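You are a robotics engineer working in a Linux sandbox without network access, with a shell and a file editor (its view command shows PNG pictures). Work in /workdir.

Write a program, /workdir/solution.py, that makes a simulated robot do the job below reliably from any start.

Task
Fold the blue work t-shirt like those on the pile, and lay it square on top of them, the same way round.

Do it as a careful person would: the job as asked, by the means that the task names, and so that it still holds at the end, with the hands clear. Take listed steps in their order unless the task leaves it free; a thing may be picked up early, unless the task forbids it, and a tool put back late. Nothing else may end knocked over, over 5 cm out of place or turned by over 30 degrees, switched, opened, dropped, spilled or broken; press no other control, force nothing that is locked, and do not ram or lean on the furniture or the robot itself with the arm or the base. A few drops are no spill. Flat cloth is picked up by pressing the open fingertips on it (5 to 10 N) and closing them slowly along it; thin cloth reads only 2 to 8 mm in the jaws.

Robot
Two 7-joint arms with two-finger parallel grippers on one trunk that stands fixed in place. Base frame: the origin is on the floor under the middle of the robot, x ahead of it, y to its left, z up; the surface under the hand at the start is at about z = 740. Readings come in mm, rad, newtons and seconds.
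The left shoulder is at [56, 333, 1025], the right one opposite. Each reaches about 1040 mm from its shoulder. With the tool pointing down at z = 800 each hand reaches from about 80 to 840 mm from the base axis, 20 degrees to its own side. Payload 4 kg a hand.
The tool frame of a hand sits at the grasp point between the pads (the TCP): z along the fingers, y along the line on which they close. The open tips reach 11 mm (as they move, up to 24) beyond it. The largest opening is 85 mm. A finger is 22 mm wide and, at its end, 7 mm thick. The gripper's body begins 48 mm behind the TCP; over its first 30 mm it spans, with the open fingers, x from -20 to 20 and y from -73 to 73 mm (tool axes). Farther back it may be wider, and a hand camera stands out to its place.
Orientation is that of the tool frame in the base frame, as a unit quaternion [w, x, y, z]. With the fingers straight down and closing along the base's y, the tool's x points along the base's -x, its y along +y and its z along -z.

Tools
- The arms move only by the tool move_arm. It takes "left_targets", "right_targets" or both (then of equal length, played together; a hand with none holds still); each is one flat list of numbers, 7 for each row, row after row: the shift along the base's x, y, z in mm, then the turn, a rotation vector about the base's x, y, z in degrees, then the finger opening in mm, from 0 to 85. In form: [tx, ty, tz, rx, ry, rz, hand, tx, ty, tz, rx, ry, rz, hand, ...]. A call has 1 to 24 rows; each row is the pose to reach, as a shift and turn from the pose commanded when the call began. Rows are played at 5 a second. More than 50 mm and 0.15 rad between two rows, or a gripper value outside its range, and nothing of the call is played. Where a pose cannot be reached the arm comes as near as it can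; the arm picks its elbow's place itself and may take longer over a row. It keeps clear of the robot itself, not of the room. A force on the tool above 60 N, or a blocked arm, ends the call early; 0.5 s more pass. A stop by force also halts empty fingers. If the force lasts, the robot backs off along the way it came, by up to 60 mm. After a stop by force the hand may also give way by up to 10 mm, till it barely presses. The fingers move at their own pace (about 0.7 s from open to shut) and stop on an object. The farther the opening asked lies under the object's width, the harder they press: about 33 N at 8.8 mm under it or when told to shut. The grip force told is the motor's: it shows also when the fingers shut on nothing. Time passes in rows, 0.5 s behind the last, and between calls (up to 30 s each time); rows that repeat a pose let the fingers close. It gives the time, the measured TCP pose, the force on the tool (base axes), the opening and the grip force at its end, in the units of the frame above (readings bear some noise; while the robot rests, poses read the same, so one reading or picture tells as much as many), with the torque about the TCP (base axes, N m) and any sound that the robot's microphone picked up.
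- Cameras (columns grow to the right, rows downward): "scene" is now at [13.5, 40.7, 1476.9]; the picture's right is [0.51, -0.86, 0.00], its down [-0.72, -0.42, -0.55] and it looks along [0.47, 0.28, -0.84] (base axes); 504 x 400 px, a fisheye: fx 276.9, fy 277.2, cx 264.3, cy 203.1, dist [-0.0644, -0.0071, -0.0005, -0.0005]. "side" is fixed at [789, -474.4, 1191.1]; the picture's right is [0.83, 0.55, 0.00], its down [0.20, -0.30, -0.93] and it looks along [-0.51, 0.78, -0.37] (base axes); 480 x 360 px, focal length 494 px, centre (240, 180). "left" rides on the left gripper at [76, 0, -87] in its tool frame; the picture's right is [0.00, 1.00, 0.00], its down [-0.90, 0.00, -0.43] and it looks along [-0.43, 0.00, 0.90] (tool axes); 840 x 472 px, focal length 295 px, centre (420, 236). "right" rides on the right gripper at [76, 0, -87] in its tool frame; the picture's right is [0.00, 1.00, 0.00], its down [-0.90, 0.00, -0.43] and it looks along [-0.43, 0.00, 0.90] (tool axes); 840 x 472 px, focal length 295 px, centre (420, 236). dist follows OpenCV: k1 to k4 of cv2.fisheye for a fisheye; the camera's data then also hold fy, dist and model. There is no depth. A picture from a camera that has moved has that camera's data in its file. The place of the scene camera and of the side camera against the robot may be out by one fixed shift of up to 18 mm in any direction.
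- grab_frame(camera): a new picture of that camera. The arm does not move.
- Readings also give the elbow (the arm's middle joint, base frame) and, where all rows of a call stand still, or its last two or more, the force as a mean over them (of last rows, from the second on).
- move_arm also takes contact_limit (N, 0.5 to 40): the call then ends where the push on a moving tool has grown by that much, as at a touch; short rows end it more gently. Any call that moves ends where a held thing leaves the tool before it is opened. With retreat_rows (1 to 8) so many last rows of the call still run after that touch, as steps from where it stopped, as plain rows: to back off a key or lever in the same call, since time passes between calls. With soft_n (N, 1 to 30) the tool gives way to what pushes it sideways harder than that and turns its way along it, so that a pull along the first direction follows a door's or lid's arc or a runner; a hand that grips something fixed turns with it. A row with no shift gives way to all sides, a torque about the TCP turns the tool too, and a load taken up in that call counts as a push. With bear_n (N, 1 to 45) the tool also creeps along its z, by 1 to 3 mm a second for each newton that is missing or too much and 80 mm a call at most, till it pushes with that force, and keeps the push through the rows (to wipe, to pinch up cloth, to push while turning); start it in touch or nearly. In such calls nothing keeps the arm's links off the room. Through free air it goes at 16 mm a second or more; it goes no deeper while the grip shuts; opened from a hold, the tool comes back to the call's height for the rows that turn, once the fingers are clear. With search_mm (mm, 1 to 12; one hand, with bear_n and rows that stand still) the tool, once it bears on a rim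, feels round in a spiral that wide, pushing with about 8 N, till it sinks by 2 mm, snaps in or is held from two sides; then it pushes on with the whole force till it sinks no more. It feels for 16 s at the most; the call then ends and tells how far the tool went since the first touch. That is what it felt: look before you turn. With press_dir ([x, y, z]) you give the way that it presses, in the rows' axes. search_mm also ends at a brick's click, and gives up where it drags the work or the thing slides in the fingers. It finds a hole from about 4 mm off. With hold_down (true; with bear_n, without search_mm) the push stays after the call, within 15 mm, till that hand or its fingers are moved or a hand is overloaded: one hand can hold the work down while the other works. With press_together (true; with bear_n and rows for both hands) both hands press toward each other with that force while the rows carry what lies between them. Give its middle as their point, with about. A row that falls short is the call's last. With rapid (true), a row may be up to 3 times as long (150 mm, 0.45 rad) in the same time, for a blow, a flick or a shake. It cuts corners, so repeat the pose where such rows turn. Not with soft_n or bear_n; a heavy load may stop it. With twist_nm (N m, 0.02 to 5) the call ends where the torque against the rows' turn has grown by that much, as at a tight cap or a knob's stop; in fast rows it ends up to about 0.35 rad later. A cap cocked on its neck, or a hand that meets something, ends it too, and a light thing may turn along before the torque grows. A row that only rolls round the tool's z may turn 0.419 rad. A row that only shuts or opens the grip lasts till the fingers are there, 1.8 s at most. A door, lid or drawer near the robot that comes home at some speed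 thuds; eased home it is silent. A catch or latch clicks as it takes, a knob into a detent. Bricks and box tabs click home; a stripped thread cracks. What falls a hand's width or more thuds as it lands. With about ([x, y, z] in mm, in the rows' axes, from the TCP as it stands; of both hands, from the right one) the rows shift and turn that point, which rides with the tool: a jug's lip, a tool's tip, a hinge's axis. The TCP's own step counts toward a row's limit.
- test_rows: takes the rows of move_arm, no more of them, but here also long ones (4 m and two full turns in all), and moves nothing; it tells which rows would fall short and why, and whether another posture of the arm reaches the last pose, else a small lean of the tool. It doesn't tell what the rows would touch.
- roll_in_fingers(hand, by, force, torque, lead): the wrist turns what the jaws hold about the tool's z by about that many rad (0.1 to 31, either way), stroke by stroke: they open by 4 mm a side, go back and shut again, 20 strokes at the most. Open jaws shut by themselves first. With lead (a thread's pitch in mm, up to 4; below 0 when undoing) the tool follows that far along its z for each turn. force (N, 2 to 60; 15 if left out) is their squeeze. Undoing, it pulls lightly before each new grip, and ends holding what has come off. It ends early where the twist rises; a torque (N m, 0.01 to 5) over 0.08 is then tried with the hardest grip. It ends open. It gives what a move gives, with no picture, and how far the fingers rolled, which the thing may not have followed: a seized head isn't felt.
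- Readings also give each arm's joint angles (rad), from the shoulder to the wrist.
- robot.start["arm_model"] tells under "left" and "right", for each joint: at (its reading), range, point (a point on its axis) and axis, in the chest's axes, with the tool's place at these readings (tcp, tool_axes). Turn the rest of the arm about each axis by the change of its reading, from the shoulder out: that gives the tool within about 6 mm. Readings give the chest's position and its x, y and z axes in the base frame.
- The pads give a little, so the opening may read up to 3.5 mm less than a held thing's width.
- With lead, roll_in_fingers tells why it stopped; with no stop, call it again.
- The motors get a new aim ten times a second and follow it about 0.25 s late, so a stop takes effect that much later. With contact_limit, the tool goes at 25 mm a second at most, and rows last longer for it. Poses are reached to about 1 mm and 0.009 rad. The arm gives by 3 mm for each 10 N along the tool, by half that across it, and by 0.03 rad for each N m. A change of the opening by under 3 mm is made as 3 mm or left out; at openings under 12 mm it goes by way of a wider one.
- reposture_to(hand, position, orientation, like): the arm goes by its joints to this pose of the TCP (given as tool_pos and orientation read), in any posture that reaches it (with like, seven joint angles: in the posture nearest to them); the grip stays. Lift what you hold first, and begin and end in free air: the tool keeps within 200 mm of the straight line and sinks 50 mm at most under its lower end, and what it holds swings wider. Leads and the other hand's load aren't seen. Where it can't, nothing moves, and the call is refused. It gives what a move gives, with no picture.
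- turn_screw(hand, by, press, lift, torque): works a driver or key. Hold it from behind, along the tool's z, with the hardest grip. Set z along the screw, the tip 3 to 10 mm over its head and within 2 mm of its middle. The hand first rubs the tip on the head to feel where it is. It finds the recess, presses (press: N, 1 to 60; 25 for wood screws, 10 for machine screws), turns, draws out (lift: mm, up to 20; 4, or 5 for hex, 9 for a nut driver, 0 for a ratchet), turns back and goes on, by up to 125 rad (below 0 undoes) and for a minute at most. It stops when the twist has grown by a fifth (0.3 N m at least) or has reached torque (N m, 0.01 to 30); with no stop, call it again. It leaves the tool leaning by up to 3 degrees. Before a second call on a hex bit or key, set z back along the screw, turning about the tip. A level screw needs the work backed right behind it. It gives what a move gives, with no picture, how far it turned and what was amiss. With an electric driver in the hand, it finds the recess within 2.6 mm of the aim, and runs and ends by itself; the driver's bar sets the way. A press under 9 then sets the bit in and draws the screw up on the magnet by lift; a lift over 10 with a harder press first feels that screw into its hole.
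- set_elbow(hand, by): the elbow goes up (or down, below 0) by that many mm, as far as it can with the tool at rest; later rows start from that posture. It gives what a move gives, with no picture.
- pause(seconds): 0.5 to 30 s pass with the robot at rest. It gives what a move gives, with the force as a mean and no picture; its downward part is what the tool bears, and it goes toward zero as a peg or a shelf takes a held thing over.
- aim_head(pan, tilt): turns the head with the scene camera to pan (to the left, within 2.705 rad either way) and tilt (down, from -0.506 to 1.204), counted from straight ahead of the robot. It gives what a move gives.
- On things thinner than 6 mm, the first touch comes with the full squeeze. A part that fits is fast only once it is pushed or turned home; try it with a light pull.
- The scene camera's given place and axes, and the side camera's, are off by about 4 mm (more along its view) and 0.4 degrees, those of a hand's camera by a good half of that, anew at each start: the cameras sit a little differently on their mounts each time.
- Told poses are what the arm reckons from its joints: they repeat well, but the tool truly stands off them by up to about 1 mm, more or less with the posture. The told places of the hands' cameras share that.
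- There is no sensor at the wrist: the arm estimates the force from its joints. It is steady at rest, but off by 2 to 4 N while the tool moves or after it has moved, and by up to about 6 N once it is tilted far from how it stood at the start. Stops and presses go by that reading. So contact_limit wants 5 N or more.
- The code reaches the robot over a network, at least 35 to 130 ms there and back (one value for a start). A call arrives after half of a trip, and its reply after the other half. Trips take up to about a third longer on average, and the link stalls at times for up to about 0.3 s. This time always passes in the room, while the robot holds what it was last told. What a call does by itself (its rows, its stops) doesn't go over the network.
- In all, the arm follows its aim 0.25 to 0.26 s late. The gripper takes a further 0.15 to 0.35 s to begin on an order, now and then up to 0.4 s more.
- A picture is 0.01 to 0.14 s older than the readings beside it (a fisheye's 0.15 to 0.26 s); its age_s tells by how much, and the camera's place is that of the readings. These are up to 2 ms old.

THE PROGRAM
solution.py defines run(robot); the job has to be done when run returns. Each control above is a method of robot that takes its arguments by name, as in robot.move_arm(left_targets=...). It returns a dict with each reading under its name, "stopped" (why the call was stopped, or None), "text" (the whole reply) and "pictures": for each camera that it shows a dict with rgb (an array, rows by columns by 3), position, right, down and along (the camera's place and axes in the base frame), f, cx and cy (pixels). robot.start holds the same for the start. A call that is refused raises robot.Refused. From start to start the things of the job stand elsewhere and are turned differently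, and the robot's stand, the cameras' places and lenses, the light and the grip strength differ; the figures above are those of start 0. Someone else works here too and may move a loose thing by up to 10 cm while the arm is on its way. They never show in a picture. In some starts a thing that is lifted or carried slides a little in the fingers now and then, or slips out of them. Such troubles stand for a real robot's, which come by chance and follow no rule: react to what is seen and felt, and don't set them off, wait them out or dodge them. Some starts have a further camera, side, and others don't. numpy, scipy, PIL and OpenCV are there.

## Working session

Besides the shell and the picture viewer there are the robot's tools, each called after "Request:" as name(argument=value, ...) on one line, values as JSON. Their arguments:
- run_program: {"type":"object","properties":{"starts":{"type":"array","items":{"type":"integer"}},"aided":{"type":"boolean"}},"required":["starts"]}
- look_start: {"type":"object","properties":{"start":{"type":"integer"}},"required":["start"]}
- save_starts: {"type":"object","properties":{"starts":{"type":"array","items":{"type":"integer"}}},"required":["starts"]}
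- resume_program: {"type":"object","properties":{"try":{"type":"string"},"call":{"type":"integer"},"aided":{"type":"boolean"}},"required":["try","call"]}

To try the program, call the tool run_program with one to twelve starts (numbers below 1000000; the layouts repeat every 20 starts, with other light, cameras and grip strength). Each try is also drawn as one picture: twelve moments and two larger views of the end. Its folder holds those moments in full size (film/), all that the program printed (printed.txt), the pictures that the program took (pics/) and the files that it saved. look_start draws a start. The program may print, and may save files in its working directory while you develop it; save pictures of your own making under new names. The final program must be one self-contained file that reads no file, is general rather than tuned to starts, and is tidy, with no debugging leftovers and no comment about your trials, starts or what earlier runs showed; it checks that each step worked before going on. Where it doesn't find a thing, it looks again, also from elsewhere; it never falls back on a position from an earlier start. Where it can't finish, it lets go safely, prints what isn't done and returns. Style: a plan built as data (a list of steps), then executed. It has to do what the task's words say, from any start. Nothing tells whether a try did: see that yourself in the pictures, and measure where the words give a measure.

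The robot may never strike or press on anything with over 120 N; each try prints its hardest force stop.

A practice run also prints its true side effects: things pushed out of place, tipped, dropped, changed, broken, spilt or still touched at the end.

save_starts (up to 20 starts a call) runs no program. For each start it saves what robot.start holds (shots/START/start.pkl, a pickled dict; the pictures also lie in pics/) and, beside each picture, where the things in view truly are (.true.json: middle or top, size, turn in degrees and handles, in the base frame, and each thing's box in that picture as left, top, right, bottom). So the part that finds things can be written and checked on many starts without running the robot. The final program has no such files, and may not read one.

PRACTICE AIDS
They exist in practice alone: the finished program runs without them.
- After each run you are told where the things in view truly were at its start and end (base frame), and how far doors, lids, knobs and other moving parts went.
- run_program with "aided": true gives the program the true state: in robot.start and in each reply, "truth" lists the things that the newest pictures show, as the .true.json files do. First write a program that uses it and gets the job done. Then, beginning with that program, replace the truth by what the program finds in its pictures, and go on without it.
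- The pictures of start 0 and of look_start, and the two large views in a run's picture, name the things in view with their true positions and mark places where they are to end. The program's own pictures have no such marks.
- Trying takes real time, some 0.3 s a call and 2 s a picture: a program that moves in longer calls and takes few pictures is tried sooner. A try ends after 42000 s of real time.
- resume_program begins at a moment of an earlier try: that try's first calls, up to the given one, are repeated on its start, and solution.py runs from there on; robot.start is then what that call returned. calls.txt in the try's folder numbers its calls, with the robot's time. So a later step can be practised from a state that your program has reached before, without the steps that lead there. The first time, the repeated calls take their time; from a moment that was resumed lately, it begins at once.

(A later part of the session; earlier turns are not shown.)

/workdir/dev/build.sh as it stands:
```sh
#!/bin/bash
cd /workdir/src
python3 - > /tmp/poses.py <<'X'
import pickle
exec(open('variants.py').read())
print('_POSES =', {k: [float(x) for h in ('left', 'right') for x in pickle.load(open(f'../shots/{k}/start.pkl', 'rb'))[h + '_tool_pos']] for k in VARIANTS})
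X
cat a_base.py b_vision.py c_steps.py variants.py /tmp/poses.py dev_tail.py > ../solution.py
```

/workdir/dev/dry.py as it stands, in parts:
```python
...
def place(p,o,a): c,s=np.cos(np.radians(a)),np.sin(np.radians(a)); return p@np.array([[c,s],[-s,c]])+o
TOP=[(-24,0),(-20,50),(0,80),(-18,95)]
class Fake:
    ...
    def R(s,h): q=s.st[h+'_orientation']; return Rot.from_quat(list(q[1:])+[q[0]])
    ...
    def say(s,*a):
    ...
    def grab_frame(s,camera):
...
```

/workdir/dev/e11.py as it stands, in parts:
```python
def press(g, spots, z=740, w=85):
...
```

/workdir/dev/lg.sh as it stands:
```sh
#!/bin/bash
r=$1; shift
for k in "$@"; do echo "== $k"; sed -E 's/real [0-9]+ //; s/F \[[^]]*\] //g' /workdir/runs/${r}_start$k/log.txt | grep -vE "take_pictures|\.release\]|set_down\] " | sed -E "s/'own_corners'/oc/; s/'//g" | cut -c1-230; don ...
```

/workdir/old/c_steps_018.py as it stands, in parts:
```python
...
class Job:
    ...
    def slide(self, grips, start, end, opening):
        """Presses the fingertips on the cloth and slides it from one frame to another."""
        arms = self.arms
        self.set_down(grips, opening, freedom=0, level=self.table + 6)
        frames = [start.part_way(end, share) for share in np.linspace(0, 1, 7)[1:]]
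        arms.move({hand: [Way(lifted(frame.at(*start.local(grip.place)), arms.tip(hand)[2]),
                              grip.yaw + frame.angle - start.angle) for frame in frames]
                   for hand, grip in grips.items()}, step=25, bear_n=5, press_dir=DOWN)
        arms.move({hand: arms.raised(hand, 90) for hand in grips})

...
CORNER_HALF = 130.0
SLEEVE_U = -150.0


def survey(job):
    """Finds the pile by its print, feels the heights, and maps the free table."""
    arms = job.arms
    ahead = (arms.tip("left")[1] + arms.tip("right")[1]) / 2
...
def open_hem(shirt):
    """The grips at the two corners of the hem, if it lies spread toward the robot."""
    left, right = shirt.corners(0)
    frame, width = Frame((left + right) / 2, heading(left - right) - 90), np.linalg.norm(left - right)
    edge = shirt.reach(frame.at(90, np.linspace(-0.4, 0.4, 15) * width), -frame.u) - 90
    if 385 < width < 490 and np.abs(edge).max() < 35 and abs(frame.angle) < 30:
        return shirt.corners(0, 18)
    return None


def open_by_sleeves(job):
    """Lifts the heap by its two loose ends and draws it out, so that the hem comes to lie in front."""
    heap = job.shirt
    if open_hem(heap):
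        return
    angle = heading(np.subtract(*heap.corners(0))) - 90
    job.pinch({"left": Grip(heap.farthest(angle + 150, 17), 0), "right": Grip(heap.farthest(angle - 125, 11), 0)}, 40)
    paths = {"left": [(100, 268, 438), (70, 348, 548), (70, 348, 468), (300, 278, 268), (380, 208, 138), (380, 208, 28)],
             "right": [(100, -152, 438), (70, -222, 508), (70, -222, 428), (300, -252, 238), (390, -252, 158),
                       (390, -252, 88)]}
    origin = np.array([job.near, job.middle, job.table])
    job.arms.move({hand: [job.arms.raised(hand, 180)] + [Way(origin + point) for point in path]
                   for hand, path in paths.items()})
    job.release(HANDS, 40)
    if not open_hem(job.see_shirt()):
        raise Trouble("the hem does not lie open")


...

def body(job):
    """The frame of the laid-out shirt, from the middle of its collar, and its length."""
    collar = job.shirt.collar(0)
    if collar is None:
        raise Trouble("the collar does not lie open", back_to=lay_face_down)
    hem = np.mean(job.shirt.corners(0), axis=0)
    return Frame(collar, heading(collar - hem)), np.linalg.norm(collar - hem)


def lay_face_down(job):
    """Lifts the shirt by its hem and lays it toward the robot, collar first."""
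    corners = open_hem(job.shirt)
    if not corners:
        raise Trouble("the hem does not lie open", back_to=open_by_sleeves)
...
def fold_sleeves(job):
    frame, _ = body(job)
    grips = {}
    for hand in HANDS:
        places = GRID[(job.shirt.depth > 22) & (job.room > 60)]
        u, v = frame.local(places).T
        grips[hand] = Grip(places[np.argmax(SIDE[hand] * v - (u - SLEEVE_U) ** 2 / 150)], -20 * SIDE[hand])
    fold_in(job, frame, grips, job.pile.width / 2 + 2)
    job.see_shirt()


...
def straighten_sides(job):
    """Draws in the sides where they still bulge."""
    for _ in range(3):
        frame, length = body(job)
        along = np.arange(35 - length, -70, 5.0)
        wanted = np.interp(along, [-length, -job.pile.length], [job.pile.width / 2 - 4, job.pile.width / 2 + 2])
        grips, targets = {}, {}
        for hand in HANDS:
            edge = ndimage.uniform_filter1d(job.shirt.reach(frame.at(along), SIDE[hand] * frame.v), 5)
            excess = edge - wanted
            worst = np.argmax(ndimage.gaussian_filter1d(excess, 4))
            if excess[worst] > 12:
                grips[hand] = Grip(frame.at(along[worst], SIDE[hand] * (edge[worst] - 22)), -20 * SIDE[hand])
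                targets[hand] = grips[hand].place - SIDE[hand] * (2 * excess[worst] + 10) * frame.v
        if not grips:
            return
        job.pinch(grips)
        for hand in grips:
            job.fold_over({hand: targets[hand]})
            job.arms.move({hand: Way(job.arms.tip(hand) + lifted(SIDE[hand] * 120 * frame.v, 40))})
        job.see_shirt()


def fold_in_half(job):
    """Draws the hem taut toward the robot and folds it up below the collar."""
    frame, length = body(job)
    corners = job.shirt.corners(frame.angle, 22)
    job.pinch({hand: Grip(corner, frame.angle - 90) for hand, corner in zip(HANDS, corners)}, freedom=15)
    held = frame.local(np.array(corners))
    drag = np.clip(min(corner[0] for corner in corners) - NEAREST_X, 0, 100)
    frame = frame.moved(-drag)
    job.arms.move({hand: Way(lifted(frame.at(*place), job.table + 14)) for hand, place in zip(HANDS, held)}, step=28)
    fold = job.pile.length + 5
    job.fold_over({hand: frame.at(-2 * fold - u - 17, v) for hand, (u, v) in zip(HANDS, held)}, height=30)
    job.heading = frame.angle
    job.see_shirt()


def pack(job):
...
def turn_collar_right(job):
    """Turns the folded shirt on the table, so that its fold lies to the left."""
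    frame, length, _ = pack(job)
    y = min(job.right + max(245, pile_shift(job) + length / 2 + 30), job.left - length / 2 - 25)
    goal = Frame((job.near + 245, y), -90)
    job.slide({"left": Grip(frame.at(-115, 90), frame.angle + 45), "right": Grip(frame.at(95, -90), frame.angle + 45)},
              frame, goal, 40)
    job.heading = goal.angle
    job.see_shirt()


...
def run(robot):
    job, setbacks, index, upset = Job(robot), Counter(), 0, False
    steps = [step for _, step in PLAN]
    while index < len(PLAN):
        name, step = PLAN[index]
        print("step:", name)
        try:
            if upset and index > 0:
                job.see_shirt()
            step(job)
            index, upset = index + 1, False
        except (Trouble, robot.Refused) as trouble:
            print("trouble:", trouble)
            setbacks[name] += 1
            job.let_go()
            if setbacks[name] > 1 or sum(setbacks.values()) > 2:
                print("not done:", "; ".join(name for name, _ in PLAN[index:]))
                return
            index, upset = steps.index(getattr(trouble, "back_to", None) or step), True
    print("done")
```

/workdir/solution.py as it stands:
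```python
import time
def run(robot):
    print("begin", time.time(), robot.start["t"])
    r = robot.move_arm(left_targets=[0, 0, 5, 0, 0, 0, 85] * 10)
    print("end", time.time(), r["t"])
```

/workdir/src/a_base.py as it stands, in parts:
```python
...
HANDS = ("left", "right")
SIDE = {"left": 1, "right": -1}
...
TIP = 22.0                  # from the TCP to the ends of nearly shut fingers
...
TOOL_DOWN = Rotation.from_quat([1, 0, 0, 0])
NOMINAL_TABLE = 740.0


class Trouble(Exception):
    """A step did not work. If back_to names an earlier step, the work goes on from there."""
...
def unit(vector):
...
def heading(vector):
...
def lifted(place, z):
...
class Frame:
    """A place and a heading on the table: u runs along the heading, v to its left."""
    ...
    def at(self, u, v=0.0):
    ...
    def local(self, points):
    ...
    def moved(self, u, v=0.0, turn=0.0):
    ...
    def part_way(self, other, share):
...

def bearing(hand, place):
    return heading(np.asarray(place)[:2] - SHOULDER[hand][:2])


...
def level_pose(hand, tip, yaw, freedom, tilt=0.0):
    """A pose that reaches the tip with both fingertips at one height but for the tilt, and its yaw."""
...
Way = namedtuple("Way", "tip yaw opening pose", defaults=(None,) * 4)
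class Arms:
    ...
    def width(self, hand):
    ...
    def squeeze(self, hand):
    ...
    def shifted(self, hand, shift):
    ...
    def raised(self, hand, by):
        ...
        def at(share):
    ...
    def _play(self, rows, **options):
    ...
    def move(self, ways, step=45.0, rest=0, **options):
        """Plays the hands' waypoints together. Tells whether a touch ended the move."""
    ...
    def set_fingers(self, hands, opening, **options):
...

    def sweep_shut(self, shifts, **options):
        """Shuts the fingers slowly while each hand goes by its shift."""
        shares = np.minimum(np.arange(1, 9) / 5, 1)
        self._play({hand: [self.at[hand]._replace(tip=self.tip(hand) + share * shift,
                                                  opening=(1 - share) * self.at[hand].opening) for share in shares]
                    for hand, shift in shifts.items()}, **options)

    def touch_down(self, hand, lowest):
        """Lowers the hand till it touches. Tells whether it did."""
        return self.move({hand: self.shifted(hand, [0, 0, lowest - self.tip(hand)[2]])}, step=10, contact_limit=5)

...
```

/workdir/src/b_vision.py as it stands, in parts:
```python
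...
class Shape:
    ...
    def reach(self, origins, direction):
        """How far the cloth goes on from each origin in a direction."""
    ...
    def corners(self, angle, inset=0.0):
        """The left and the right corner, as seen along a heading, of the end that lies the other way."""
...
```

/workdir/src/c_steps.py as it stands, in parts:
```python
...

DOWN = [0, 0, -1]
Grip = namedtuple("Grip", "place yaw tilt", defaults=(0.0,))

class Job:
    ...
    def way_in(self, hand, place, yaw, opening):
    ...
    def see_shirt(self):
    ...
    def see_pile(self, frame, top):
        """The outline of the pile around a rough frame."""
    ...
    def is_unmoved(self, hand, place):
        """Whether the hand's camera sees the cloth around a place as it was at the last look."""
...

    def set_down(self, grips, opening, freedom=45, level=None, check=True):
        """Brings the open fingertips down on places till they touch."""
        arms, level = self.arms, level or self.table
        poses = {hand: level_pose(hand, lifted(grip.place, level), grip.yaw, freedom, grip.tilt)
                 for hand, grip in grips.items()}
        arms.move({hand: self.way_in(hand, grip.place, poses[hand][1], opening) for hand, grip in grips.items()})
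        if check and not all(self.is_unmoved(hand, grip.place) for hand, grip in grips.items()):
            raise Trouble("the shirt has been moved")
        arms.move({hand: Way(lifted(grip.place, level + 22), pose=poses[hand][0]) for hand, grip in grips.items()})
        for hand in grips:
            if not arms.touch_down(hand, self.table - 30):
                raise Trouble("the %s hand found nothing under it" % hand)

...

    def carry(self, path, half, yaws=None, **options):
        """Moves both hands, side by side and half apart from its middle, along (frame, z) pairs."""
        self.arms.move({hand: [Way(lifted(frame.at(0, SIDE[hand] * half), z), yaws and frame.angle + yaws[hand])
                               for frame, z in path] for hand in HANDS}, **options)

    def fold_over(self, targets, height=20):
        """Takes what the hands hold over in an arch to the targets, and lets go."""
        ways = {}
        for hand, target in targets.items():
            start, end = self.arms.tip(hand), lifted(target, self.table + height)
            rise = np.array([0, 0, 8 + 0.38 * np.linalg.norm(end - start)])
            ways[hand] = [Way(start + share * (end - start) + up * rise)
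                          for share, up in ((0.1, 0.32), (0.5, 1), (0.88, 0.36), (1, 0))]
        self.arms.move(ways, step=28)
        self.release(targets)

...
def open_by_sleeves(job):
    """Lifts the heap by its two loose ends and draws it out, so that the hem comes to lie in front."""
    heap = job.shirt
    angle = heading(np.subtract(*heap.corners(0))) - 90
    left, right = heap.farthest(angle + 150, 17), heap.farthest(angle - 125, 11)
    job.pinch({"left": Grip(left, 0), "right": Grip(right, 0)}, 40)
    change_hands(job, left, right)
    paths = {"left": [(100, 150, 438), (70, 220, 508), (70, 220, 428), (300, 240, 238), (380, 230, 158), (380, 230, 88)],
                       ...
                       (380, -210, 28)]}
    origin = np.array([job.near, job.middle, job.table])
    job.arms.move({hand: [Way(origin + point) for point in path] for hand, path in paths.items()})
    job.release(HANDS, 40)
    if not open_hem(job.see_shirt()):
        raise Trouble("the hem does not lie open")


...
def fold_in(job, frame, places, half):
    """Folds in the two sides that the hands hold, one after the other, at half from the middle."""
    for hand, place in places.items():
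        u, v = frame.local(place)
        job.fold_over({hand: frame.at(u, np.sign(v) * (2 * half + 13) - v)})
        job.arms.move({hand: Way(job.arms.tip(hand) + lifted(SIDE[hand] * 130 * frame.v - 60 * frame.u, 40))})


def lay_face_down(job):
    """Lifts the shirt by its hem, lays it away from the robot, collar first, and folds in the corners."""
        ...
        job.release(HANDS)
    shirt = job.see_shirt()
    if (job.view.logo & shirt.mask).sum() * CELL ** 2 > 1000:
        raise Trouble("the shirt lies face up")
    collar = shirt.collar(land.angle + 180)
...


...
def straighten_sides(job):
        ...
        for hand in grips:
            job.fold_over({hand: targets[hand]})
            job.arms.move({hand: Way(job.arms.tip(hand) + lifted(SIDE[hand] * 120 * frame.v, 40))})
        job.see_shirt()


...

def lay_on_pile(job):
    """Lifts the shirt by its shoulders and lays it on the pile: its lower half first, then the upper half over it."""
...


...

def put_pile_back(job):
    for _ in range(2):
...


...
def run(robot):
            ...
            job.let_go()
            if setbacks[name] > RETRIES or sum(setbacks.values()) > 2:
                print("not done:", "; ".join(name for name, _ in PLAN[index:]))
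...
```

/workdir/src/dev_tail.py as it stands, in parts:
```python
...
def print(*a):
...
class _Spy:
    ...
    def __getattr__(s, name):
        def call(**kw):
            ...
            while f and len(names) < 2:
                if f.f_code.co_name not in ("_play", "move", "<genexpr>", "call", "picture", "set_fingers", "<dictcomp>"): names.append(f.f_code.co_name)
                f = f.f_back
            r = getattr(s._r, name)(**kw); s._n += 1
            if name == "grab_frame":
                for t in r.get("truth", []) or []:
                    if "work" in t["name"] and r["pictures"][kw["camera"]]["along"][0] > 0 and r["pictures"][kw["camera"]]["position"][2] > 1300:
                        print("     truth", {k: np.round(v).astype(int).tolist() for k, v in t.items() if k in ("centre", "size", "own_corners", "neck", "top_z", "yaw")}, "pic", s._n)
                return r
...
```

View /workdir/v/a.png

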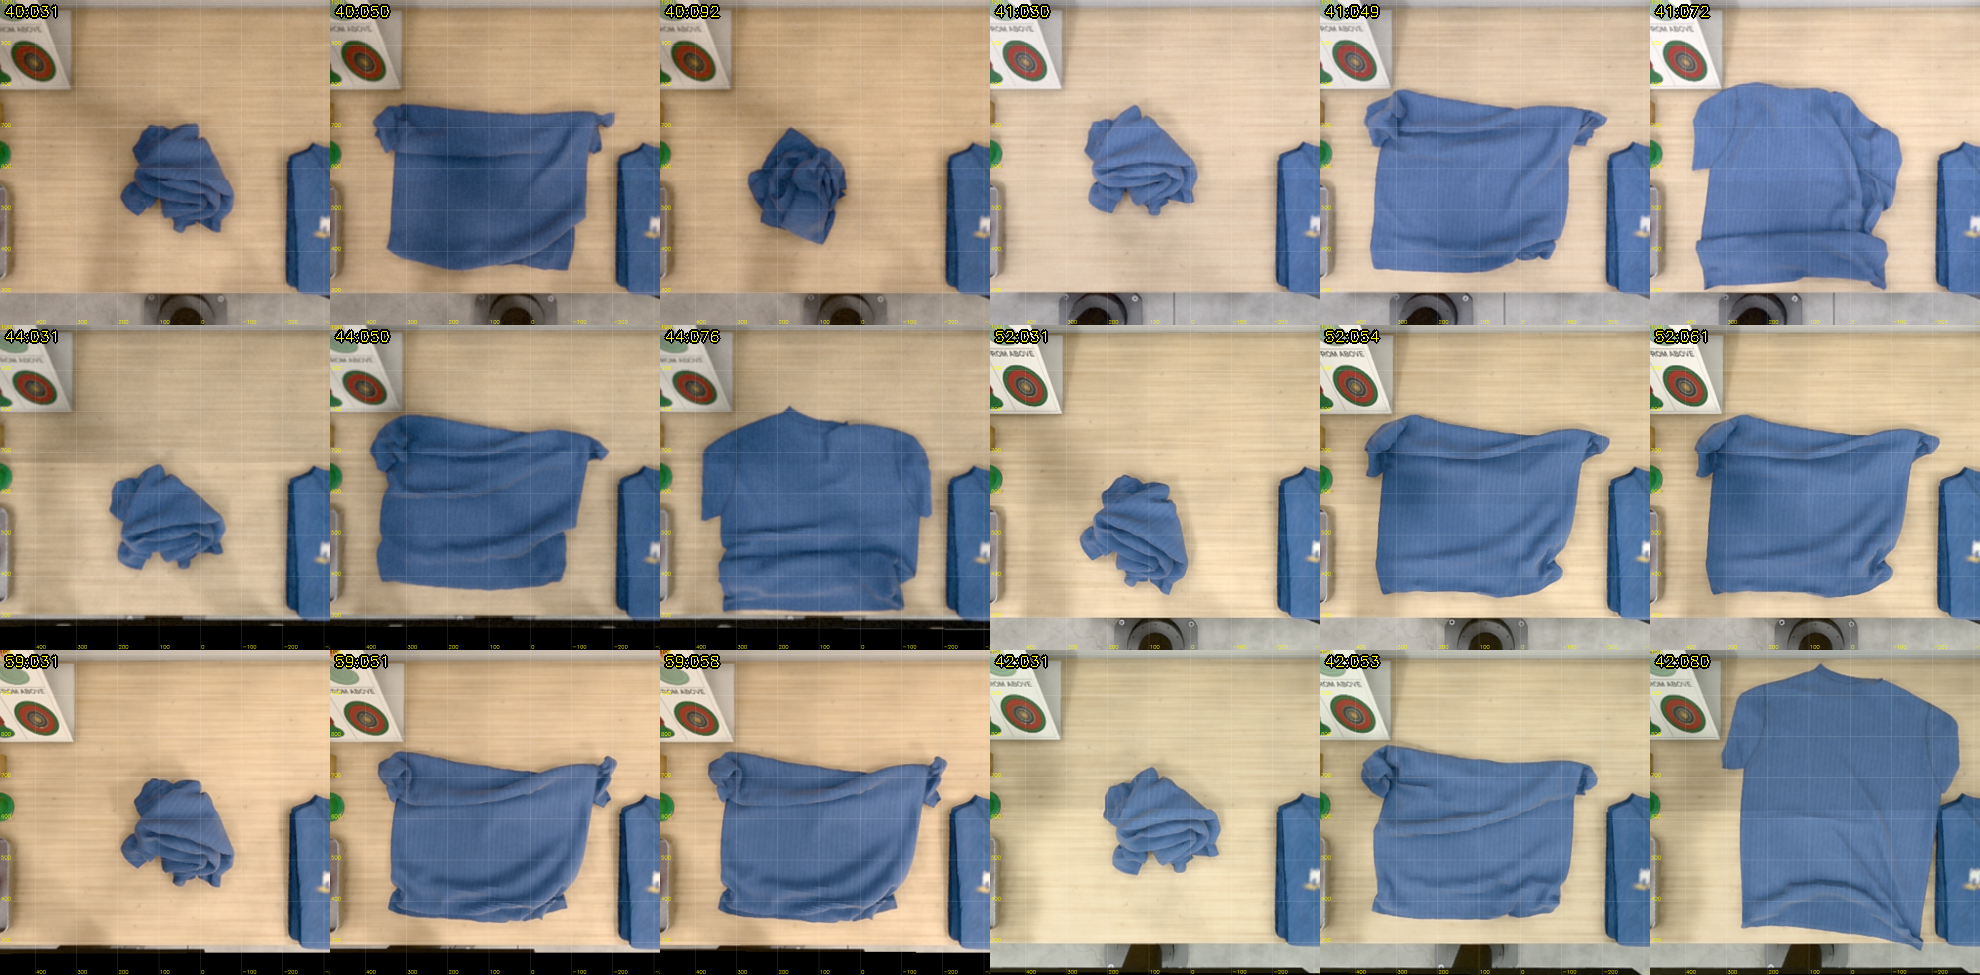

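```bash
cd /workdir; bash dev/lg.sh 018 40 | sed -n '12,60p' | cut -c1-200; bash dev/lg.sh 018 44 | grep -A8 "lay the shirt on" | cut -c1-330; cat dev/dry.py
```

```text
22 [survey.feel_height] t 52.3  | r [441, 306, 742] lean 12 w 36.6 g 0.9
     truth {centre: [571, 43, 777], top_z: 848, oc: [[466, 22, 742], [571, 77, 742], [502, 172, 741], [513, -3, 741]], neck: [696, 124, 742]} pic 26
step: open the shirt by its sleeves
31 [set_down.touch_down] t 66.0 TOUCH | l [520, 163, 743] lean 0 w 40.3 g 0.4
32 [set_down.touch_down] t 67.9 TOUCH | r [462, -35, 743] lean 0 w 40.0 g 0.2
33 [open_by_sleeves.pinch] t 70.4  | l [521, 161, 744] lean 1 w 3.7 g 33.1 | r [461, -34, 744] lean 0 w 3.7 g 32.8
34 [run.open_by_sleeves] t 76.6  | l [526, 425, 1065] lean 1 w 3.7 g 32.6 | r [529, -120, 1031] lean 0 w 3.7 g 32.6
35 [run.open_by_sleeves] t 79.7  | l [673, 334, 767] lean 1 w 3.7 g 32.5 | r [683, -129, 826] lean 0 w 3.7 g 32.9
     truth {centre: [607, 102, 753], top_z: 800, oc: [[354, -94, 742], [399, 299, 742], [652, 343, 760], [665, -160, 741]], neck: [697, 156, 742]} pic 41
step: lay it out face down
46 [set_down.touch_down] t 95.0 TOUCH | l [413, 324, 747] lean 0 w 36.6 g 0.3
47 [set_down.touch_down] t 96.6 TOUCH | r [373, -75, 743] lean 0 w 35.9 g 0.3
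48 [lay_face_down.pinch] t 102.2  | l [414, 324, 748] lean 0 w 0.7 g 1.3 | r [374, -74, 744] lean 0 w 3.7 g 13.7
49 [lay_face_down.pinch] t 103.7  | l [414, 324, 748] lean 0 w 11.5 g 0.1 | r [374, -74, 745] lean 0 w 11.5 g 0.2
50 [lay_face_down.pinch] t 105.1  | l [414, 324, 748] lean 0 w 0.0 g 26.5 | r [374, -74, 745] lean 0 w 3.3 g 32.6
51 [lay_face_down.pinch] t 107.2  | l [413, 323, 747] lean 0 w 35.9 g 0.0
54 [set_down.touch_down] t 111.4 TOUCH | l [417, 314, 748] lean 0 w 35.9 g 0.2
55 [lay_face_down.pinch] t 117.0  | l [417, 314, 748] lean 0 w 1.5 g 0.7
56 [lay_face_down.pinch] t 119.0  | l [417, 314, 749] lean 1 w 12.6 g 0.1
57 [lay_face_down.pinch] t 124.5  | l [417, 314, 749] lean 0 w 0.0 g 0.6
58 [lay_face_down.pinch] t 125.7  | l [417, 314, 749] lean 0 w 35.9 g 0.1
61 [set_down.touch_down] t 130.1 TOUCH | l [424, 308, 747] lean 0 w 36.3 g 0.5
62 [lay_face_down.pinch] t 135.6  | l [424, 307, 747] lean 0 w 1.5 g 7.1
63 [lay_face_down.pinch] t 137.7  | l [424, 307, 749] lean 0 w 11.5 g 0.1
64 [lay_face_down.pinch] t 143.3  | l [424, 307, 748] lean 0 w 1.9 g 1.7
65 [lay_face_down.carry] t 148.9  | l [966, 199, 1425] lean 93 w 0.0 g 26.5 | r [932, -198, 1428] lean 85 w 3.3 g 33.6
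trouble: the cloth slipped from the left hand
67 [run.let_go] t 154.5  | r [544, 124, 847] lean 0 w 3.3 g 33.3
68 [run.let_go] t 155.3  | r [545, 125, 807] lean 0 w 3.3 g 32.6
69 [run.let_go] t 156.7  | l [966, 199, 1425] lean 93 w 40.0 g 0.1 | r [544, 124, 804] lean 0 w 40.0 g 0.1
70 [run.let_go] t 159.1  | l [694, 199, 1425] lean 56 w 40.0 g 0.1 | r [544, 124, 863] lean 0 w 40.0 g 0.0
step: lay it out face down
     truth {centre: [551, 137, 774], top_z: 857, oc: [[522, 94, 841], [508, 71, 743], [650, 111, 741], [538, 129, 759]], neck: [568, 99, 746]} pic 74
trouble: the hem does not lie open
75 [run.let_go] t 167.1  | l [390, 607, 1098] lean 0 w 40.0 g 0.0 | r [476, 65, 1237] lean 28 w 40.0 g 0.0
76 [run.let_go] t 168.3  | l [390, 608, 1098] lean 0 w 40.0 g 0.1 | r [476, 64, 1237] lean 19 w 40.0 g 0.0
not done: lay it out face down; fold in the sleeves; stretch it out; fold in the corners of the hem; straighten the sides; fold it in half; turn it on the table; bring the pile within reach; lay the s
step: lay the shirt on the pile
217 [set_down.touch_down] t 394.2 TOUCH | l [310, 151, 745] lean 0 w 46.5 g 0.6
218 [set_down.touch_down] t 396.3 TOUCH | r [537, 187, 744] lean 0 w 46.5 g 0.7
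219 [lay_on_pile.pinch] t 398.3  | l [310, 151, 746] lean 1 w 2.3 g 19.0 | r [538, 186, 746] lean 1 w 2.3 g 20.0
220 [lay_on_pile.carry] t 403.8  | l [404, -114, 1247] lean 19 w 2.0 g 18.9 | r [602, -230, 1245] lean 19 w 2.3 g 20.0
221 [lay_on_pile.carry] t 408.0  | l [624, -328, 1234] lean 58 w 2.3 g 19.7 | r [633, -558, 1232] lean 25 w 2.3 g 19.6
223 [lay_on_pile.carry] t 412.7  | l [181, -345, 807] lean 0 w 2.3 g 19.2 | r [173, -575, 790] lean 2 w 2.6 g 19.8 left hand out of reach, approached as far as the arm can: row 20 (row 20: the arm would meet the robots body; short
trouble: an arm did not get through (60 mm short)
226 [run.let_go] t 417.1  | l [182, -345, 837] lean 0 w 40.3 g 0.1 | r [173, -575, 834] lean 0 w 39.6 g 0.0
--
step: lay the shirt on the pile
trouble: an arm did not get through (1008 mm short)
229 [run.let_go] t 419.5  | l [182, -345, 842] lean 0 w 40.3 g 0.0 | r [174, -575, 861] lean 0 w 39.6 g 0.1
230 [run.let_go] t 422.6  | l [181, -345, 862] lean 1 w 40.3 g 0.0 | r [173, -575, 861] lean 0 w 39.6 g 0.1
not done: lay the shirt on the pile; put the pile back in its place
import sys,pickle,runpy,numpy as np,json,glob,os,cv2
from scipy.spatial.transform import Rotation as Rot
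OFF = {0:(0,0),1:(0,-400),2:(-50,-150),3:(0,-100),4:(-100,-100),5:(-100,-100),6:(-50,-450),7:(-50,-350),8:(0,0),9:(-100,-100),10:(0,-300),11:(0,0),12:(0,-100),13:(0,0),14:(-100,-100),15:(50,-550),16:(-100,-100),17:(0,0),18:(-100,-400),19:(-100,-450)}
def rect(x0,x1,y0,y1): return np.array([[x0,y0],[x0,y1],[x1,y1],[x1,y0]],float)
def sym(h): h=np.array(h,float); return np.vstack([h,h[::-1]*[1,-1]])
def place(p,o,a): c,s=np.cos(np.radians(a)),np.sin(np.radians(a)); return p@np.array([[c,s],[-s,c]])+o
TOP=[(-24,0),(-20,50),(0,80),(-18,95)]
class Fake:
    class Refused(Exception): pass
    def __init__(s,k):
        s.start=pickle.load(open(f'/workdir/shots/{k}/start.pkl','rb')); s.st=dict(s.start); s.st['stopped']=None; s.off=np.array(OFF[k%20],float)
        s.pile=np.array([481,-352.])+s.off; s.ptop=779; s.said=set()
        s.shirt=np.array([[445,-45],[470,-10],[450,50],[520,110],[490,150],[530,195],[570,160],[700,130],[715,0],[530,-80]],float)+s.off
        s.o,s.a,s.len=None,0,650
    def R(s,h): q=s.st[h+'_orientation']; return Rot.from_quat(list(q[1:])+[q[0]])
    def tip(s,h): return np.array(s.st[h+'_tool_pos'])+s.R(h).apply([0,0,22])
    def step(s):
        f=sys._getframe(); names=[]
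        while f: names.append(f.f_code.co_name); f=f.f_back
        return names[names.index('run')-1], names
    def say(s,*a):
        if a[:3] not in s.said: s.said.add(a[:3]); print('   ',*a)
    def move_arm(s,**kw):
        step,names=s.step(); s.st['stopped']=None; tr={}; before={h:s.tip(h) for h in('left','right')}
        for h in('left','right'):
            q0=s.R(h); p0=np.array(s.st[h+'_tool_pos'])
            if h+'_targets' not in kw: tr[h]=(p0[None],Rot.concatenate([q0])); continue
            r=np.array(kw[h+'_targets']).reshape(-1,7);assert len(r)<=24 and np.isfinite(r).all()
            a=np.vstack([np.zeros(7),r])
            assert np.linalg.norm(np.diff(a[:,:3],axis=0),axis=1).max()<=50,'step'
            R=Rot.from_rotvec(a[:,3:6],degrees=True);assert (R[1:]*R[:-1].inv()).magnitude().max()<=0.15,'turn'
            tr[h]=(p0+a[:,:3],R*q0)
            n=np.linalg.norm(p0+a[:,:3]-(R*q0).apply([0,0,310.])-[60,330 if h=='left' else -330,1025],axis=1)
            if n.max()>722 or n.min()<262: s.say('reach',step,h,round(n.min()),round(n.max()),np.round(p0+r[-1,:3]))
            s.st[h+'_tool_pos']=list(p0+r[-1,:3]);rows=len(r)
            q=(R[-1]*q0).as_quat();s.st[h+'_orientation']=[q[3],*q[:3]]
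            s.st[h+'_grip_width']=max(r[-1,6],3);s.st[h+'_finger_force']=30
            if 'contact_limit' in kw:
                t=s.tip(h); z=s.ptop if (np.abs(t[:2]-s.pile)<[180,138]).all() else (729 if r[-1,6]>80 else 741)
                if t[2]<z:
                    s.st[h+'_tool_pos'][2]+=z-t[2]; s.st['stopped']='changed by'
                    lean=np.degrees(np.arccos(min(1,-s.R(h).apply([0,0,1])[2])))
                    if lean>24: s.say('lean',step,h,round(lean))
        pts=np.array([[0,0,0],[0,0,-80],[0,0,-160],[0,0,-240],[0,0,-310],[76,0,-87.]])
        P={h:np.stack([tr[h][0]+tr[h][1].apply(p) for p in pts],1) for h in tr}
        d=np.linalg.norm(P['left'][:,:,None]-P['right'][:,None],axis=-1).min()
        if d<135: s.say('close',step,'',round(d))
        for h in P:
            q=P[h]-[*s.off,0]
            if ((q[...,0]>795-35+0.3*(q[...,2]-740))&(q[...,1]>312-50)&(q[...,2]<1040)).any(): s.say('stand',step,h)
        s.st['t']+=rows*0.2+0.6
        mid=(s.tip('left')+s.tip('right'))[:2]/2
        if step=='open_by_sleeves' and 'release' in names: s.shirt=place(sym([(0,0),(0,290),(-60,290),(-80,235),(-340,220),(-340,0)]),s.off+[700,122],3)
        if step=='lay_face_down' and 'carry' in names and s.tip('left')[2]>1400: s.a=np.degrees(np.arctan2(*(s.tip('left')-s.tip('right'))[1::-1]))+90; s.o=place(np.array([[-40.,0]]),mid,s.a)[0]
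        if step=='lay_face_down' and 'carry' in names and s.tip('left')[2]<800:
            s.len=np.linalg.norm(s.o-mid)+15; s.half=TOP+[(-80,230),(-150,285),(-280,260),(-285,235),(-999,135),(-999,0)]; s.say('landing','','',np.round(s.o-s.off),round(s.a),round(s.len))
        if step=='fold_sleeves' and 'release' in names: s.half=TOP+[(-40,138),(-250,142),(-400,175),(-999,130),(-999,0)]
        if step=='straighten_sides' and 'release' in names: s.half=TOP+[(-40,138),(-250,142),(-999,130),(-999,0)]
        if step=='lay_on_pile' and 'release' in names and s.len>400: s.half=TOP+[(-40,138),(-999,140),(-999,0)]; s.len=340; s.o=mid+[55,0]; s.a-=180
        if step=='lay_on_pile' and 'carry' in names and np.abs(mid-s.pile)[1]<50: s.o=None; s.shirt=None; s.ptop=799
        for h in tr:
            if h+'_targets' in kw and 'take_edge' in names and kw[h+'_targets'][-1]==0: s.st[h+'_grip_width']=8
        if 'push_pile' in names and 'contact_limit' not in kw and s.tip('right')[2]<745 and before['right'][2]<745:
            y=s.tip('right')[1]; s.pile[1]=max(s.pile[1],y+149) if before['right'][1]<s.pile[1] else min(s.pile[1],y-149); s.say('pile',step,'',np.round(s.pile-s.off))
        if s.o is not None and hasattr(s,'half'): s.shirt=place(np.maximum(sym(s.half),[-s.len,-999]),s.o,s.a)
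        return dict(s.st)
    def reposture_to(s,hand,position,orientation,like=None):
        s.st[hand+'_tool_pos']=position;s.st[hand+'_orientation']=orientation;s.st[hand+'_joint angles']=like;return dict(s.st)
    def grab_frame(s,camera):
        if camera=='scene': return {'truth':[{'name':'work','own_corners':[[680+s.off[0],s.off[1]+40,742]]*4}],'pictures':{'scene':dict(along=[0,0,0])}}
        R=s.R(camera); c=dict(position=np.array(s.st[camera+'_tool_pos'])+R.apply([76,0,-87]),right=R.apply([0,1,0]),down=R.apply([-.903,0,-.43]),along=R.apply([-.43,0,.903]),f=295,cx=420,cy=236)
        u,v=np.meshgrid((np.arange(840)-420)/295,(np.arange(472)-236)/295); d=c['along']+u[...,None]*c['right']+v[...,None]*c['down']
        im=np.full((472,840,3),130,np.uint8); o=s.off
        pile=place(sym(TOP+[(-40,138),(-360,138),(-360,0)]),s.pile+[180,0],0)
        for poly,z,col in ((rect(300,990,-510,730)+o,740,(205,175,125)),(rect(795,990,312,730)+o,740,(220,220,220)),(rect(330,680,457,720)+o,740,(120,120,130)),(s.shirt,744,(50,80,150)),(pile,s.ptop-10,(50,80,150)),(rect(-25,15,-85,85)+s.pile,s.ptop,(230,230,230))):
            if poly is None: continue
            m=cv2.fillPoly(np.zeros((2400,1200),np.uint8),[np.int32(poly+[0,1400])],1)
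            t=(z-c['position'][2])/np.minimum(d[...,2],-1e-3); P=c['position'][:2]+t[...,None]*d[...,:2]+[0,1400]
            im[cv2.remap(m,np.float32(P[...,0]),np.float32(P[...,1]),cv2.INTER_NEAREST)>0]=col
        return {'pictures':{camera:dict(c,rgb=im)}}
    def __getattr__(s,n): raise AttributeError(n)
os.makedirs('/tmp/dry',exist_ok=True);os.chdir('/tmp/dry')
for k in sys.argv[1:]:
    print('layout',k); f=Fake(int(k));runpy.run_path('/workdir/solution.py')['run'](f);print('   t',round(f.st['t']),flush=True); os.system('grep -A22 Traceback log.txt; grep -E "trouble|done" log.txt')
```

```bash
cd /workdir; python3 - <<'X'
import re
a=open('src/a_base.py').read()
old=a[a.index('    def sweep_shut('):a.index('    def touch_down(')]
new='''    def press(self, hands, force):
        """Lets fingertips that are close over a surface sink till they bear on it."""
        self._play({hand: [self.at[hand]] * 3 for hand in hands}, bear_n=force, press_dir=DOWN)

    def sweep_shut(self, shifts, force):
        """Shuts the pressing fingers slowly while each hand goes by its shift."""
        rows = {}
        for hand, shift in shifts.items():
            now = self.at[hand]
            rows[hand] = [now._replace(opening=(1 - share) * now.opening, tip=now.tip + lifted(
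                share * shift, shortening(now.opening) - shortening((1 - share) * now.opening)))
                for share in np.minimum(np.arange(1, 9) / 5, 1)]
        self._play(rows, bear_n=force, press_dir=DOWN)

'''
a=a.replace(old,new)
a=a.replace('''def bearing(hand, place):''','''def shortening(opening):
    """How far the ends of the fingers fall short of TIP at an opening."""
    return 55 - np.sqrt(57 ** 2 - (opening / 2 - 5) ** 2)


def bearing(hand, place):''')
a=a.replace('NOMINAL_TABLE = 740.0\n','NOMINAL_TABLE = 740.0\nDOWN = [0, 0, -1]\n')
open('src/a_base.py','w').write(a)

c=open('old/c_steps_018.py').read()
c=c.replace('''DOWN = [0, 0, -1]
Grip = namedtuple("Grip", "place yaw")''','''Grip = namedtuple("Grip", "place yaw tilt", defaults=(0.0,))''')
old=c[c.index('    def set_down('):c.index('    def carry(')]
new='''    def set_down(self, grips, opening, freedom=45, thickness=0.0, force=7, check=True):
        """Brings the open fingertips down on places and presses them on."""
        arms, ends = self.arms, {}
        for hand, grip in grips.items():
            tip = lifted(grip.place, self.table + thickness + 7 - shortening(opening))
            pose, yaw = level_pose(hand, tip, grip.yaw, freedom, grip.tilt)
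            sag = np.abs(pose.as_matrix()[2, :2]) @ [11, opening / 2 + 3]
            ends[hand] = Way(tip + [0, 0, sag], yaw, opening, pose)
        arms.move({hand: self.way_in(hand, end.tip[:2], end.yaw, opening) for hand, end in ends.items()})
        if check and not all(self.is_unmoved(hand, grip.place) for hand, grip in grips.items()):
            raise Trouble("the shirt has been moved")
        arms.move({hand: [end._replace(tip=end.tip + [0, 0, 25]), end] for hand, end in ends.items()})
        arms.press(grips, force)

    def feel_height(self, place, about):
        arms = self.arms
        arms.move({"right": self.way_in("right", place, 0, 36) + [Way(lifted(place, about + 22))]})
        if not arms.touch_down("right", self.table - 30):
            raise Trouble("the hand found nothing under it")
        arms.press(["right"], 5)
        return arms.tip("right")[2]

    def take_hold(self, hands):
        """Notes which of the shut hands have cloth in them, and gives the others."""
        empty = [hand for hand in hands if self.arms.width(hand) < (1.2 if self.arms.squeeze(hand) > 12 else 2.0)]
        self.arms.holding |= set(hands) - set(empty)
        return empty

    def pinch(self, grips, opening=38, freedom=45):
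        """Presses the open fingertips on the cloth and closes them along it."""
        for attempt in range(3):
            self.set_down(grips, opening + 12 * attempt, freedom, check=attempt == 0)
            self.arms.sweep_shut({hand: np.zeros(2) for hand in grips}, 7)
            empty = self.take_hold(grips)
            if not empty:
                return
            self.arms.set_fingers(empty, opening)
            grips = {hand: Grip(grips[hand].place + 9 * unit(self.shirt.centre - grips[hand].place), grips[hand].yaw)
                     for hand in empty}
        raise Trouble("the cloth did not come into the fingers")

    def release(self, hands, opening=34, brush=(0, 0), aside=(0, 0)):
        """Opens the fingers, brushes along the cloth, rises and steps aside."""
        self.arms.set_fingers(hands, opening)
        self.arms.move({hand: [self.arms.shifted(hand, lifted(brush, 0)), Way(self.arms.tip(hand) + lifted(brush, 90)),
                               Way(self.arms.tip(hand) + lifted(aside, 120))] for hand in hands})

'''
c=c.replace(old,new)
c=c.replace('def fold_over(self, targets, height=20):','def fold_over(self, targets, height=20, **leaving):').replace('''        self.arms.move(ways, step=28)
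        self.release(targets)''','''        self.arms.move(ways, step=32)
        self.release(targets, **leaving)''')
c=c.replace("self.set_down(grips, opening, freedom=0, level=self.table + 6)","self.set_down(grips, opening, freedom=0, thickness=5, force=5)")
c=c.replace('''        job.fold_over({hand: frame.at(u, np.sign(v) * (2 * half + 13) - v)})
        job.arms.move({hand: Way(job.arms.tip(hand) + lifted(SIDE[hand] * 150 * frame.v, 40))})''','''        job.fold_over({hand: frame.at(u, np.sign(v) * (2 * half + 13) - v)}, aside=SIDE[hand] * 150 * frame.v)''')
c=c.replace('''            job.fold_over({hand: targets[hand]})
            job.arms.move({hand: Way(job.arms.tip(hand) + lifted(SIDE[hand] * 120 * frame.v, 40))})''','''            job.fold_over({hand: targets[hand]}, aside=SIDE[hand] * 120 * frame.v)''')
c=c.replace("if 385 < width < 490 and np.abs(edge).max() < 35","if 340 < width < 500 and np.abs(edge).max() < 60")
old=c[c.index('    paths = {"left": [(100, 268'):c.index('    job.release(HANDS, 40)\n    if not open_hem')]
new='''    origin = np.array([job.near, job.middle, job.table])
    job.arms.move({hand: [job.arms.raised(hand, 180)] + [Way(origin + point) for point in path[:2]]
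                   for hand, path in OPENING.items()}, rest=2)
    job.arms.move({hand: [Way(origin + point) for point in path[2:]] for hand, path in OPENING.items()})
'''
c=c.replace(old,new)
c=c.replace('SLEEVE_U = -150.0\n','''SLEEVE_U = -150.0
OPENING = {"left": [(100, 268, 438), (20, 340, 590), (330, 270, 300), (390, 208, 138), (390, 208, 28)],
           "right": [(100, -152, 438), (20, -230, 550), (350, -260, 250), (440, -265, 150), (455, -265, 80)]}
FOLD = dict(op=46, out=7, tilt=10, press=7, sweep=0, half=100)
RETRIES = 0
''')
c=c.replace("for hand, grip in grips.items()}, step=25, bear_n=5","for hand, grip in grips.items()}, step=28, bear_n=5")
old=c[c.index('def body(job):'):c.index('def lay_face_down(job):')]
new='''def body(job):
    """The frame of the laid-out shirt, from the middle of its collar, and its length."""
    shirt = job.shirt
    hem, collar = np.mean(shirt.corners(0), axis=0), shirt.collar(0)
    if collar is None:
        rough = Frame(hem, heading(shirt.centre - hem))
        u, v = rough.local(shirt.points).T
        top = u[np.abs(v) < 120].max()
        collar = rough.at(top, v[np.abs(u - top + 110) < 40].mean())
    return Frame(collar, heading(collar - hem)), np.linalg.norm(collar - hem)


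'''
c=c.replace(old,new)
c=c.replace("    shirt = job.see_shirt()\n    body(job)\n","    shirt = job.see_shirt()\n")
c=c.replace("fold_in(job, frame, grips, job.pile.width / 2 + 2)","fold_in(job, frame, grips, job.pile.width / 2 + 10)")
c=c.replace("[job.pile.width / 2 - 4, job.pile.width / 2 + 2]","[job.pile.width / 2 - 2, job.pile.width / 2 + 6]")
c=c.replace('''    fold = job.pile.length + 5
    job.fold_over({hand: frame.at(-2 * fold - u - 17, v) for hand, (u, v) in zip(HANDS, held)}, height=30)''','''    fold = job.pile.length - 5
    job.fold_over({hand: frame.at(-2 * fold - u - 17, v) for hand, (u, v) in zip(HANDS, held)}, height=26,
                  brush=45 * frame.u, aside=45 * frame.u)''')
c=c.replace("corners = job.shirt.corners(frame.angle, 22)\n    job.pinch({hand: Grip(corner, frame.angle - 90) for hand, corner in zip(HANDS, corners)}, freedom=15)",
 "corners = [corner - 8 * frame.u for corner in job.shirt.corners(frame.angle, 22)]\n    job.pinch({hand: Grip(corner, frame.angle - 90) for hand, corner in zip(HANDS, corners)}, freedom=15)")
c=c.replace("goal = Frame((job.near + 245, y), -90)","goal = Frame((job.near + 205, y), -90)")
old=c[c.index('def lay_on_pile(job):'):c.index('def put_pile_back(job):')]
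new='''def take_fold(job):
    """Takes the fold with both hands. Gives the frame between them, facing away from the collar, and the hang."""
    arms, (frame, length, _) = job.arms, pack(job)
    fold, todo, o = frame.moved(-length / 2, turn=180), HANDS, FOLD
    print("pack", frame.origin, frame.angle, length, _)
    for attempt in range(3):
        opening, grips = min(o["op"] + 12 * attempt, 85), {}
        for hand in todo:
            v = SIDE[hand] * o["half"]
            edge = job.shirt.reach(fold.at(-80, v), fold.u) - 80
            grips[hand] = Grip(fold.at(edge + o["out"] - opening / 2, v), fold.angle - 90, -o["tilt"])
        job.set_down(grips, opening, 6, 3 if o["tilt"] else 7, o["press"], check=attempt == 0)
        arms.sweep_shut({hand: -o["sweep"] * (opening / 2 - 3) * fold.u for hand in todo}, o["press"])
        job.take_hold(todo)
        todo = [hand for hand in todo if arms.width(hand) < 3.2]
        if not todo or attempt == 2:
            break
        arms.set_fingers(todo, 40)
    u = np.mean([fold.local(arms.tip(hand))[0] for hand in HANDS])
    return fold.moved(u), length - 14


def lay_on_pile(job):
    """Lifts the folded shirt by its fold and lays it on the pile, collar first and face up."""
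    start, hang = take_fold(job)
    half, yaws = FOLD["half"] + 2, dict.fromkeys(HANDS, -90)
    end = job.pile.frame.moved(7 - hang / 2)
    high = job.pile_top + hang + 34
    over = end.moved(hang + 15)
    swing = [(start.moved(-160).part_way(over.moved(-30), share), high) for share in np.linspace(0, 1, 6)]
    job.carry([(start.moved(-15), job.table + 90), (start.moved(-110), job.table + 260), *swing, (over, high - 10)],
              half, yaws, step=40, rest=3)
    job.carry([(over.moved(-3), high - 34), (end.moved(60), job.pile_top + 72), (end, job.pile_top + 15)],
              half, yaws, step=35)
    job.release(HANDS, 40)
    job.pile_top += 20
    job.pile = job.see_pile(job.pile.frame, job.pile_top)


'''
c=c.replace(old,new)
c=c.replace("if setbacks[name] > 1 or","if setbacks[name] > RETRIES or")
open('src/c_steps.py','w').write(c)

d=open('src/dev_tail.py').read()
d=d.replace('''            r = getattr(s._r, name)(**kw); s._n += 1
''','''            if names[-1] == "take_fold" and not getattr(_Spy, "aimed", 0):
                _Spy.aimed = 1; s._r.aim_head(pan=-0.65, tilt=0.6); s._n += 1
            r = getattr(s._r, name)(**kw); s._n += 1
''').replace('''"picture", "set_fingers", "<dictcomp>")''','''"picture", "set_fingers", "<dictcomp>", "press", "sweep_shut")''')
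d=d.replace('''"own_corners", "neck", "top_z", "yaw")}''','''"own_corners", "neck", "top_z", "yaw")}, t.get("lies_open")''')
open('src/dev_tail.py','w').write(d)

y=open('dev/dry.py').read()
i=y.index("        if step=='lay_face_down' and 'carry' in names and s.tip('left')[2]>1400"); j=y.index("        if 'push_pile' in names and 'contact_limit'")
y=y[:i]+'''        if step=='lay_face_down' and 'carry' in names and s.tip('left')[2]>1400: s.a=np.degrees(np.arctan2(*(s.tip('left')-s.tip('right'))[1::-1]))-90; s.o=mid
        if step=='lay_face_down' and 'carry' in names and s.tip('left')[2]<800:
            s.len=np.linalg.norm(s.o-mid)+15; s.half=TOP+[(-80,230),(-150,285),(-280,260),(-285,235),(-999,225),(-999,0)]; s.say('landing','','',np.round(s.o-s.off),round(s.a),round(s.len))
        if step=='fold_sleeves' and 'release' in names: s.half=TOP+[(-40,138),(-250,142),(-999,225),(-999,0)]
        if step=='stretch_out' and 'slide' in names and s.len<640: s.o=place(np.array([[650-s.len,0]]),s.o,s.a)[0]; s.len=650
        if step=='fold_corners' and 'release' in names: s.half=TOP+[(-40,138),(-250,142),(-400,175),(-999,130),(-999,0)]
        if step=='straighten_sides' and 'release' in names: s.half=TOP+[(-40,138),(-250,142),(-999,130),(-999,0)]
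        if step=='fold_in_half' and 'release' in names and s.len>400: s.half=TOP+[(-40,138),(-999,140),(-999,0)]; s.len=370; s.o=place(np.array([[100.,0]]),mid,s.a)[0]
        if step.startswith('turn_') and 'slide' in names and 'bear_n' in kw and 'press' not in names: s.a=-90; s.o=mid+[0,-195]
        if step=='lay_on_pile' and 'carry' in names and np.abs(mid-s.pile)[1]<50: s.o=None; s.shirt=None; s.ptop=799
        for h in tr:
            if h+'_targets' in kw and 'take_fold' in names and kw[h+'_targets'][-1]==0: s.st[h+'_grip_width']=8
'''+y[j:]
y=y.replace("    def grab_frame(s,camera):","    def aim_head(s,**kw): return dict(s.st)\n    def grab_frame(s,camera):")
y=y.replace("""            if 'contact_limit' in kw:""","""            if 'press' in names:
                lean=np.degrees(np.arccos(min(1,-s.R(h).apply([0,0,1])[2])))
                if lean>24: s.say('lean',step,h,round(lean))
            if 'contact_limit' in kw:""")
open('dev/dry.py','w').write(y)
X
cat > src/variants.py <<'X'
_P5 = {"left": [(100, 268, 438), (-20, 340, 590), (370, 260, 300), (410, 200, 138), (410, 200, 28)],
       "right": [(100, -152, 438), (-20, -230, 550), (390, -270, 250), (465, -275, 150), (480, -275, 80)]}
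VARIANTS = {
    60: dict(FOLD=dict(op=46, out=7, tilt=10, press=7, sweep=0, half=100)),
    62: dict(FOLD=dict(op=64, out=8, tilt=10, press=8, sweep=0, half=100), OPENING=_P5),
    63: dict(FOLD=dict(op=64, out=8, tilt=0, press=12, sweep=-1, half=100)),
    64: dict(FOLD=dict(op=85, out=8, tilt=6, press=8, sweep=0, half=100), OPENING=_P5),
    65: dict(FOLD=dict(op=50, out=20, tilt=12, press=4, sweep=1, half=100)),
    68: dict(FOLD=dict(op=64, out=8, tilt=12, press=8, sweep=1, half=100), OPENING=_P5),
}
X
bash dev/build.sh; python3 dev/dry.py 60 62 63 64 65 68
```

```text
layout 60
    landing   [955.   4.] -4 642
    close fold_in_half  130
    reach fold_in_half left 699 743 [799. 125. 908.]
    reach fold_in_half right 699 740 [784. -93. 908.]
    close lay_on_pile  108
    lean lay_on_pile right 26
   t 218
done
layout 62
    landing   [955.   4.] -4 642
    close fold_in_half  124
    reach fold_in_half left 699 741 [796. -29. 907.]
    reach fold_in_half right 692 736 [ 784. -249.  909.]
    close lay_on_pile  124
   t 224
done
layout 63
    landing   [955.   4.] -4 642
    close fold_in_half  128
    reach fold_in_half left 699 741 [797.  26. 907.]
    reach fold_in_half right 699 742 [ 785. -191.  909.]
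    close lay_on_pile  120
   t 223
done
layout 64
    landing   [955.   4.] -4 616
    close fold_in_half  135
    reach fold_in_half left 699 742 [791.  20. 907.]
    reach fold_in_half right 697 740 [ 780. -197.  909.]
    close lay_on_pile  124
   t 221
done
layout 65
    landing   [955.   4.] -4 616
    close fold_in_half  123
    reach fold_in_half left 699 742 [791.  18. 907.]
    reach fold_in_half right 695 739 [ 779. -201.  909.]
    close lay_on_pile  124
   t 222
done
layout 68
    landing   [956.   5.] -4 642
    close fold_in_half  130
    reach fold_in_half left 699 742 [799. 124. 908.]
    reach fold_in_half right 699 740 [783. -94. 908.]
    close lay_on_pile  108
    lean lay_on_pile right 28
   t 216
done
```

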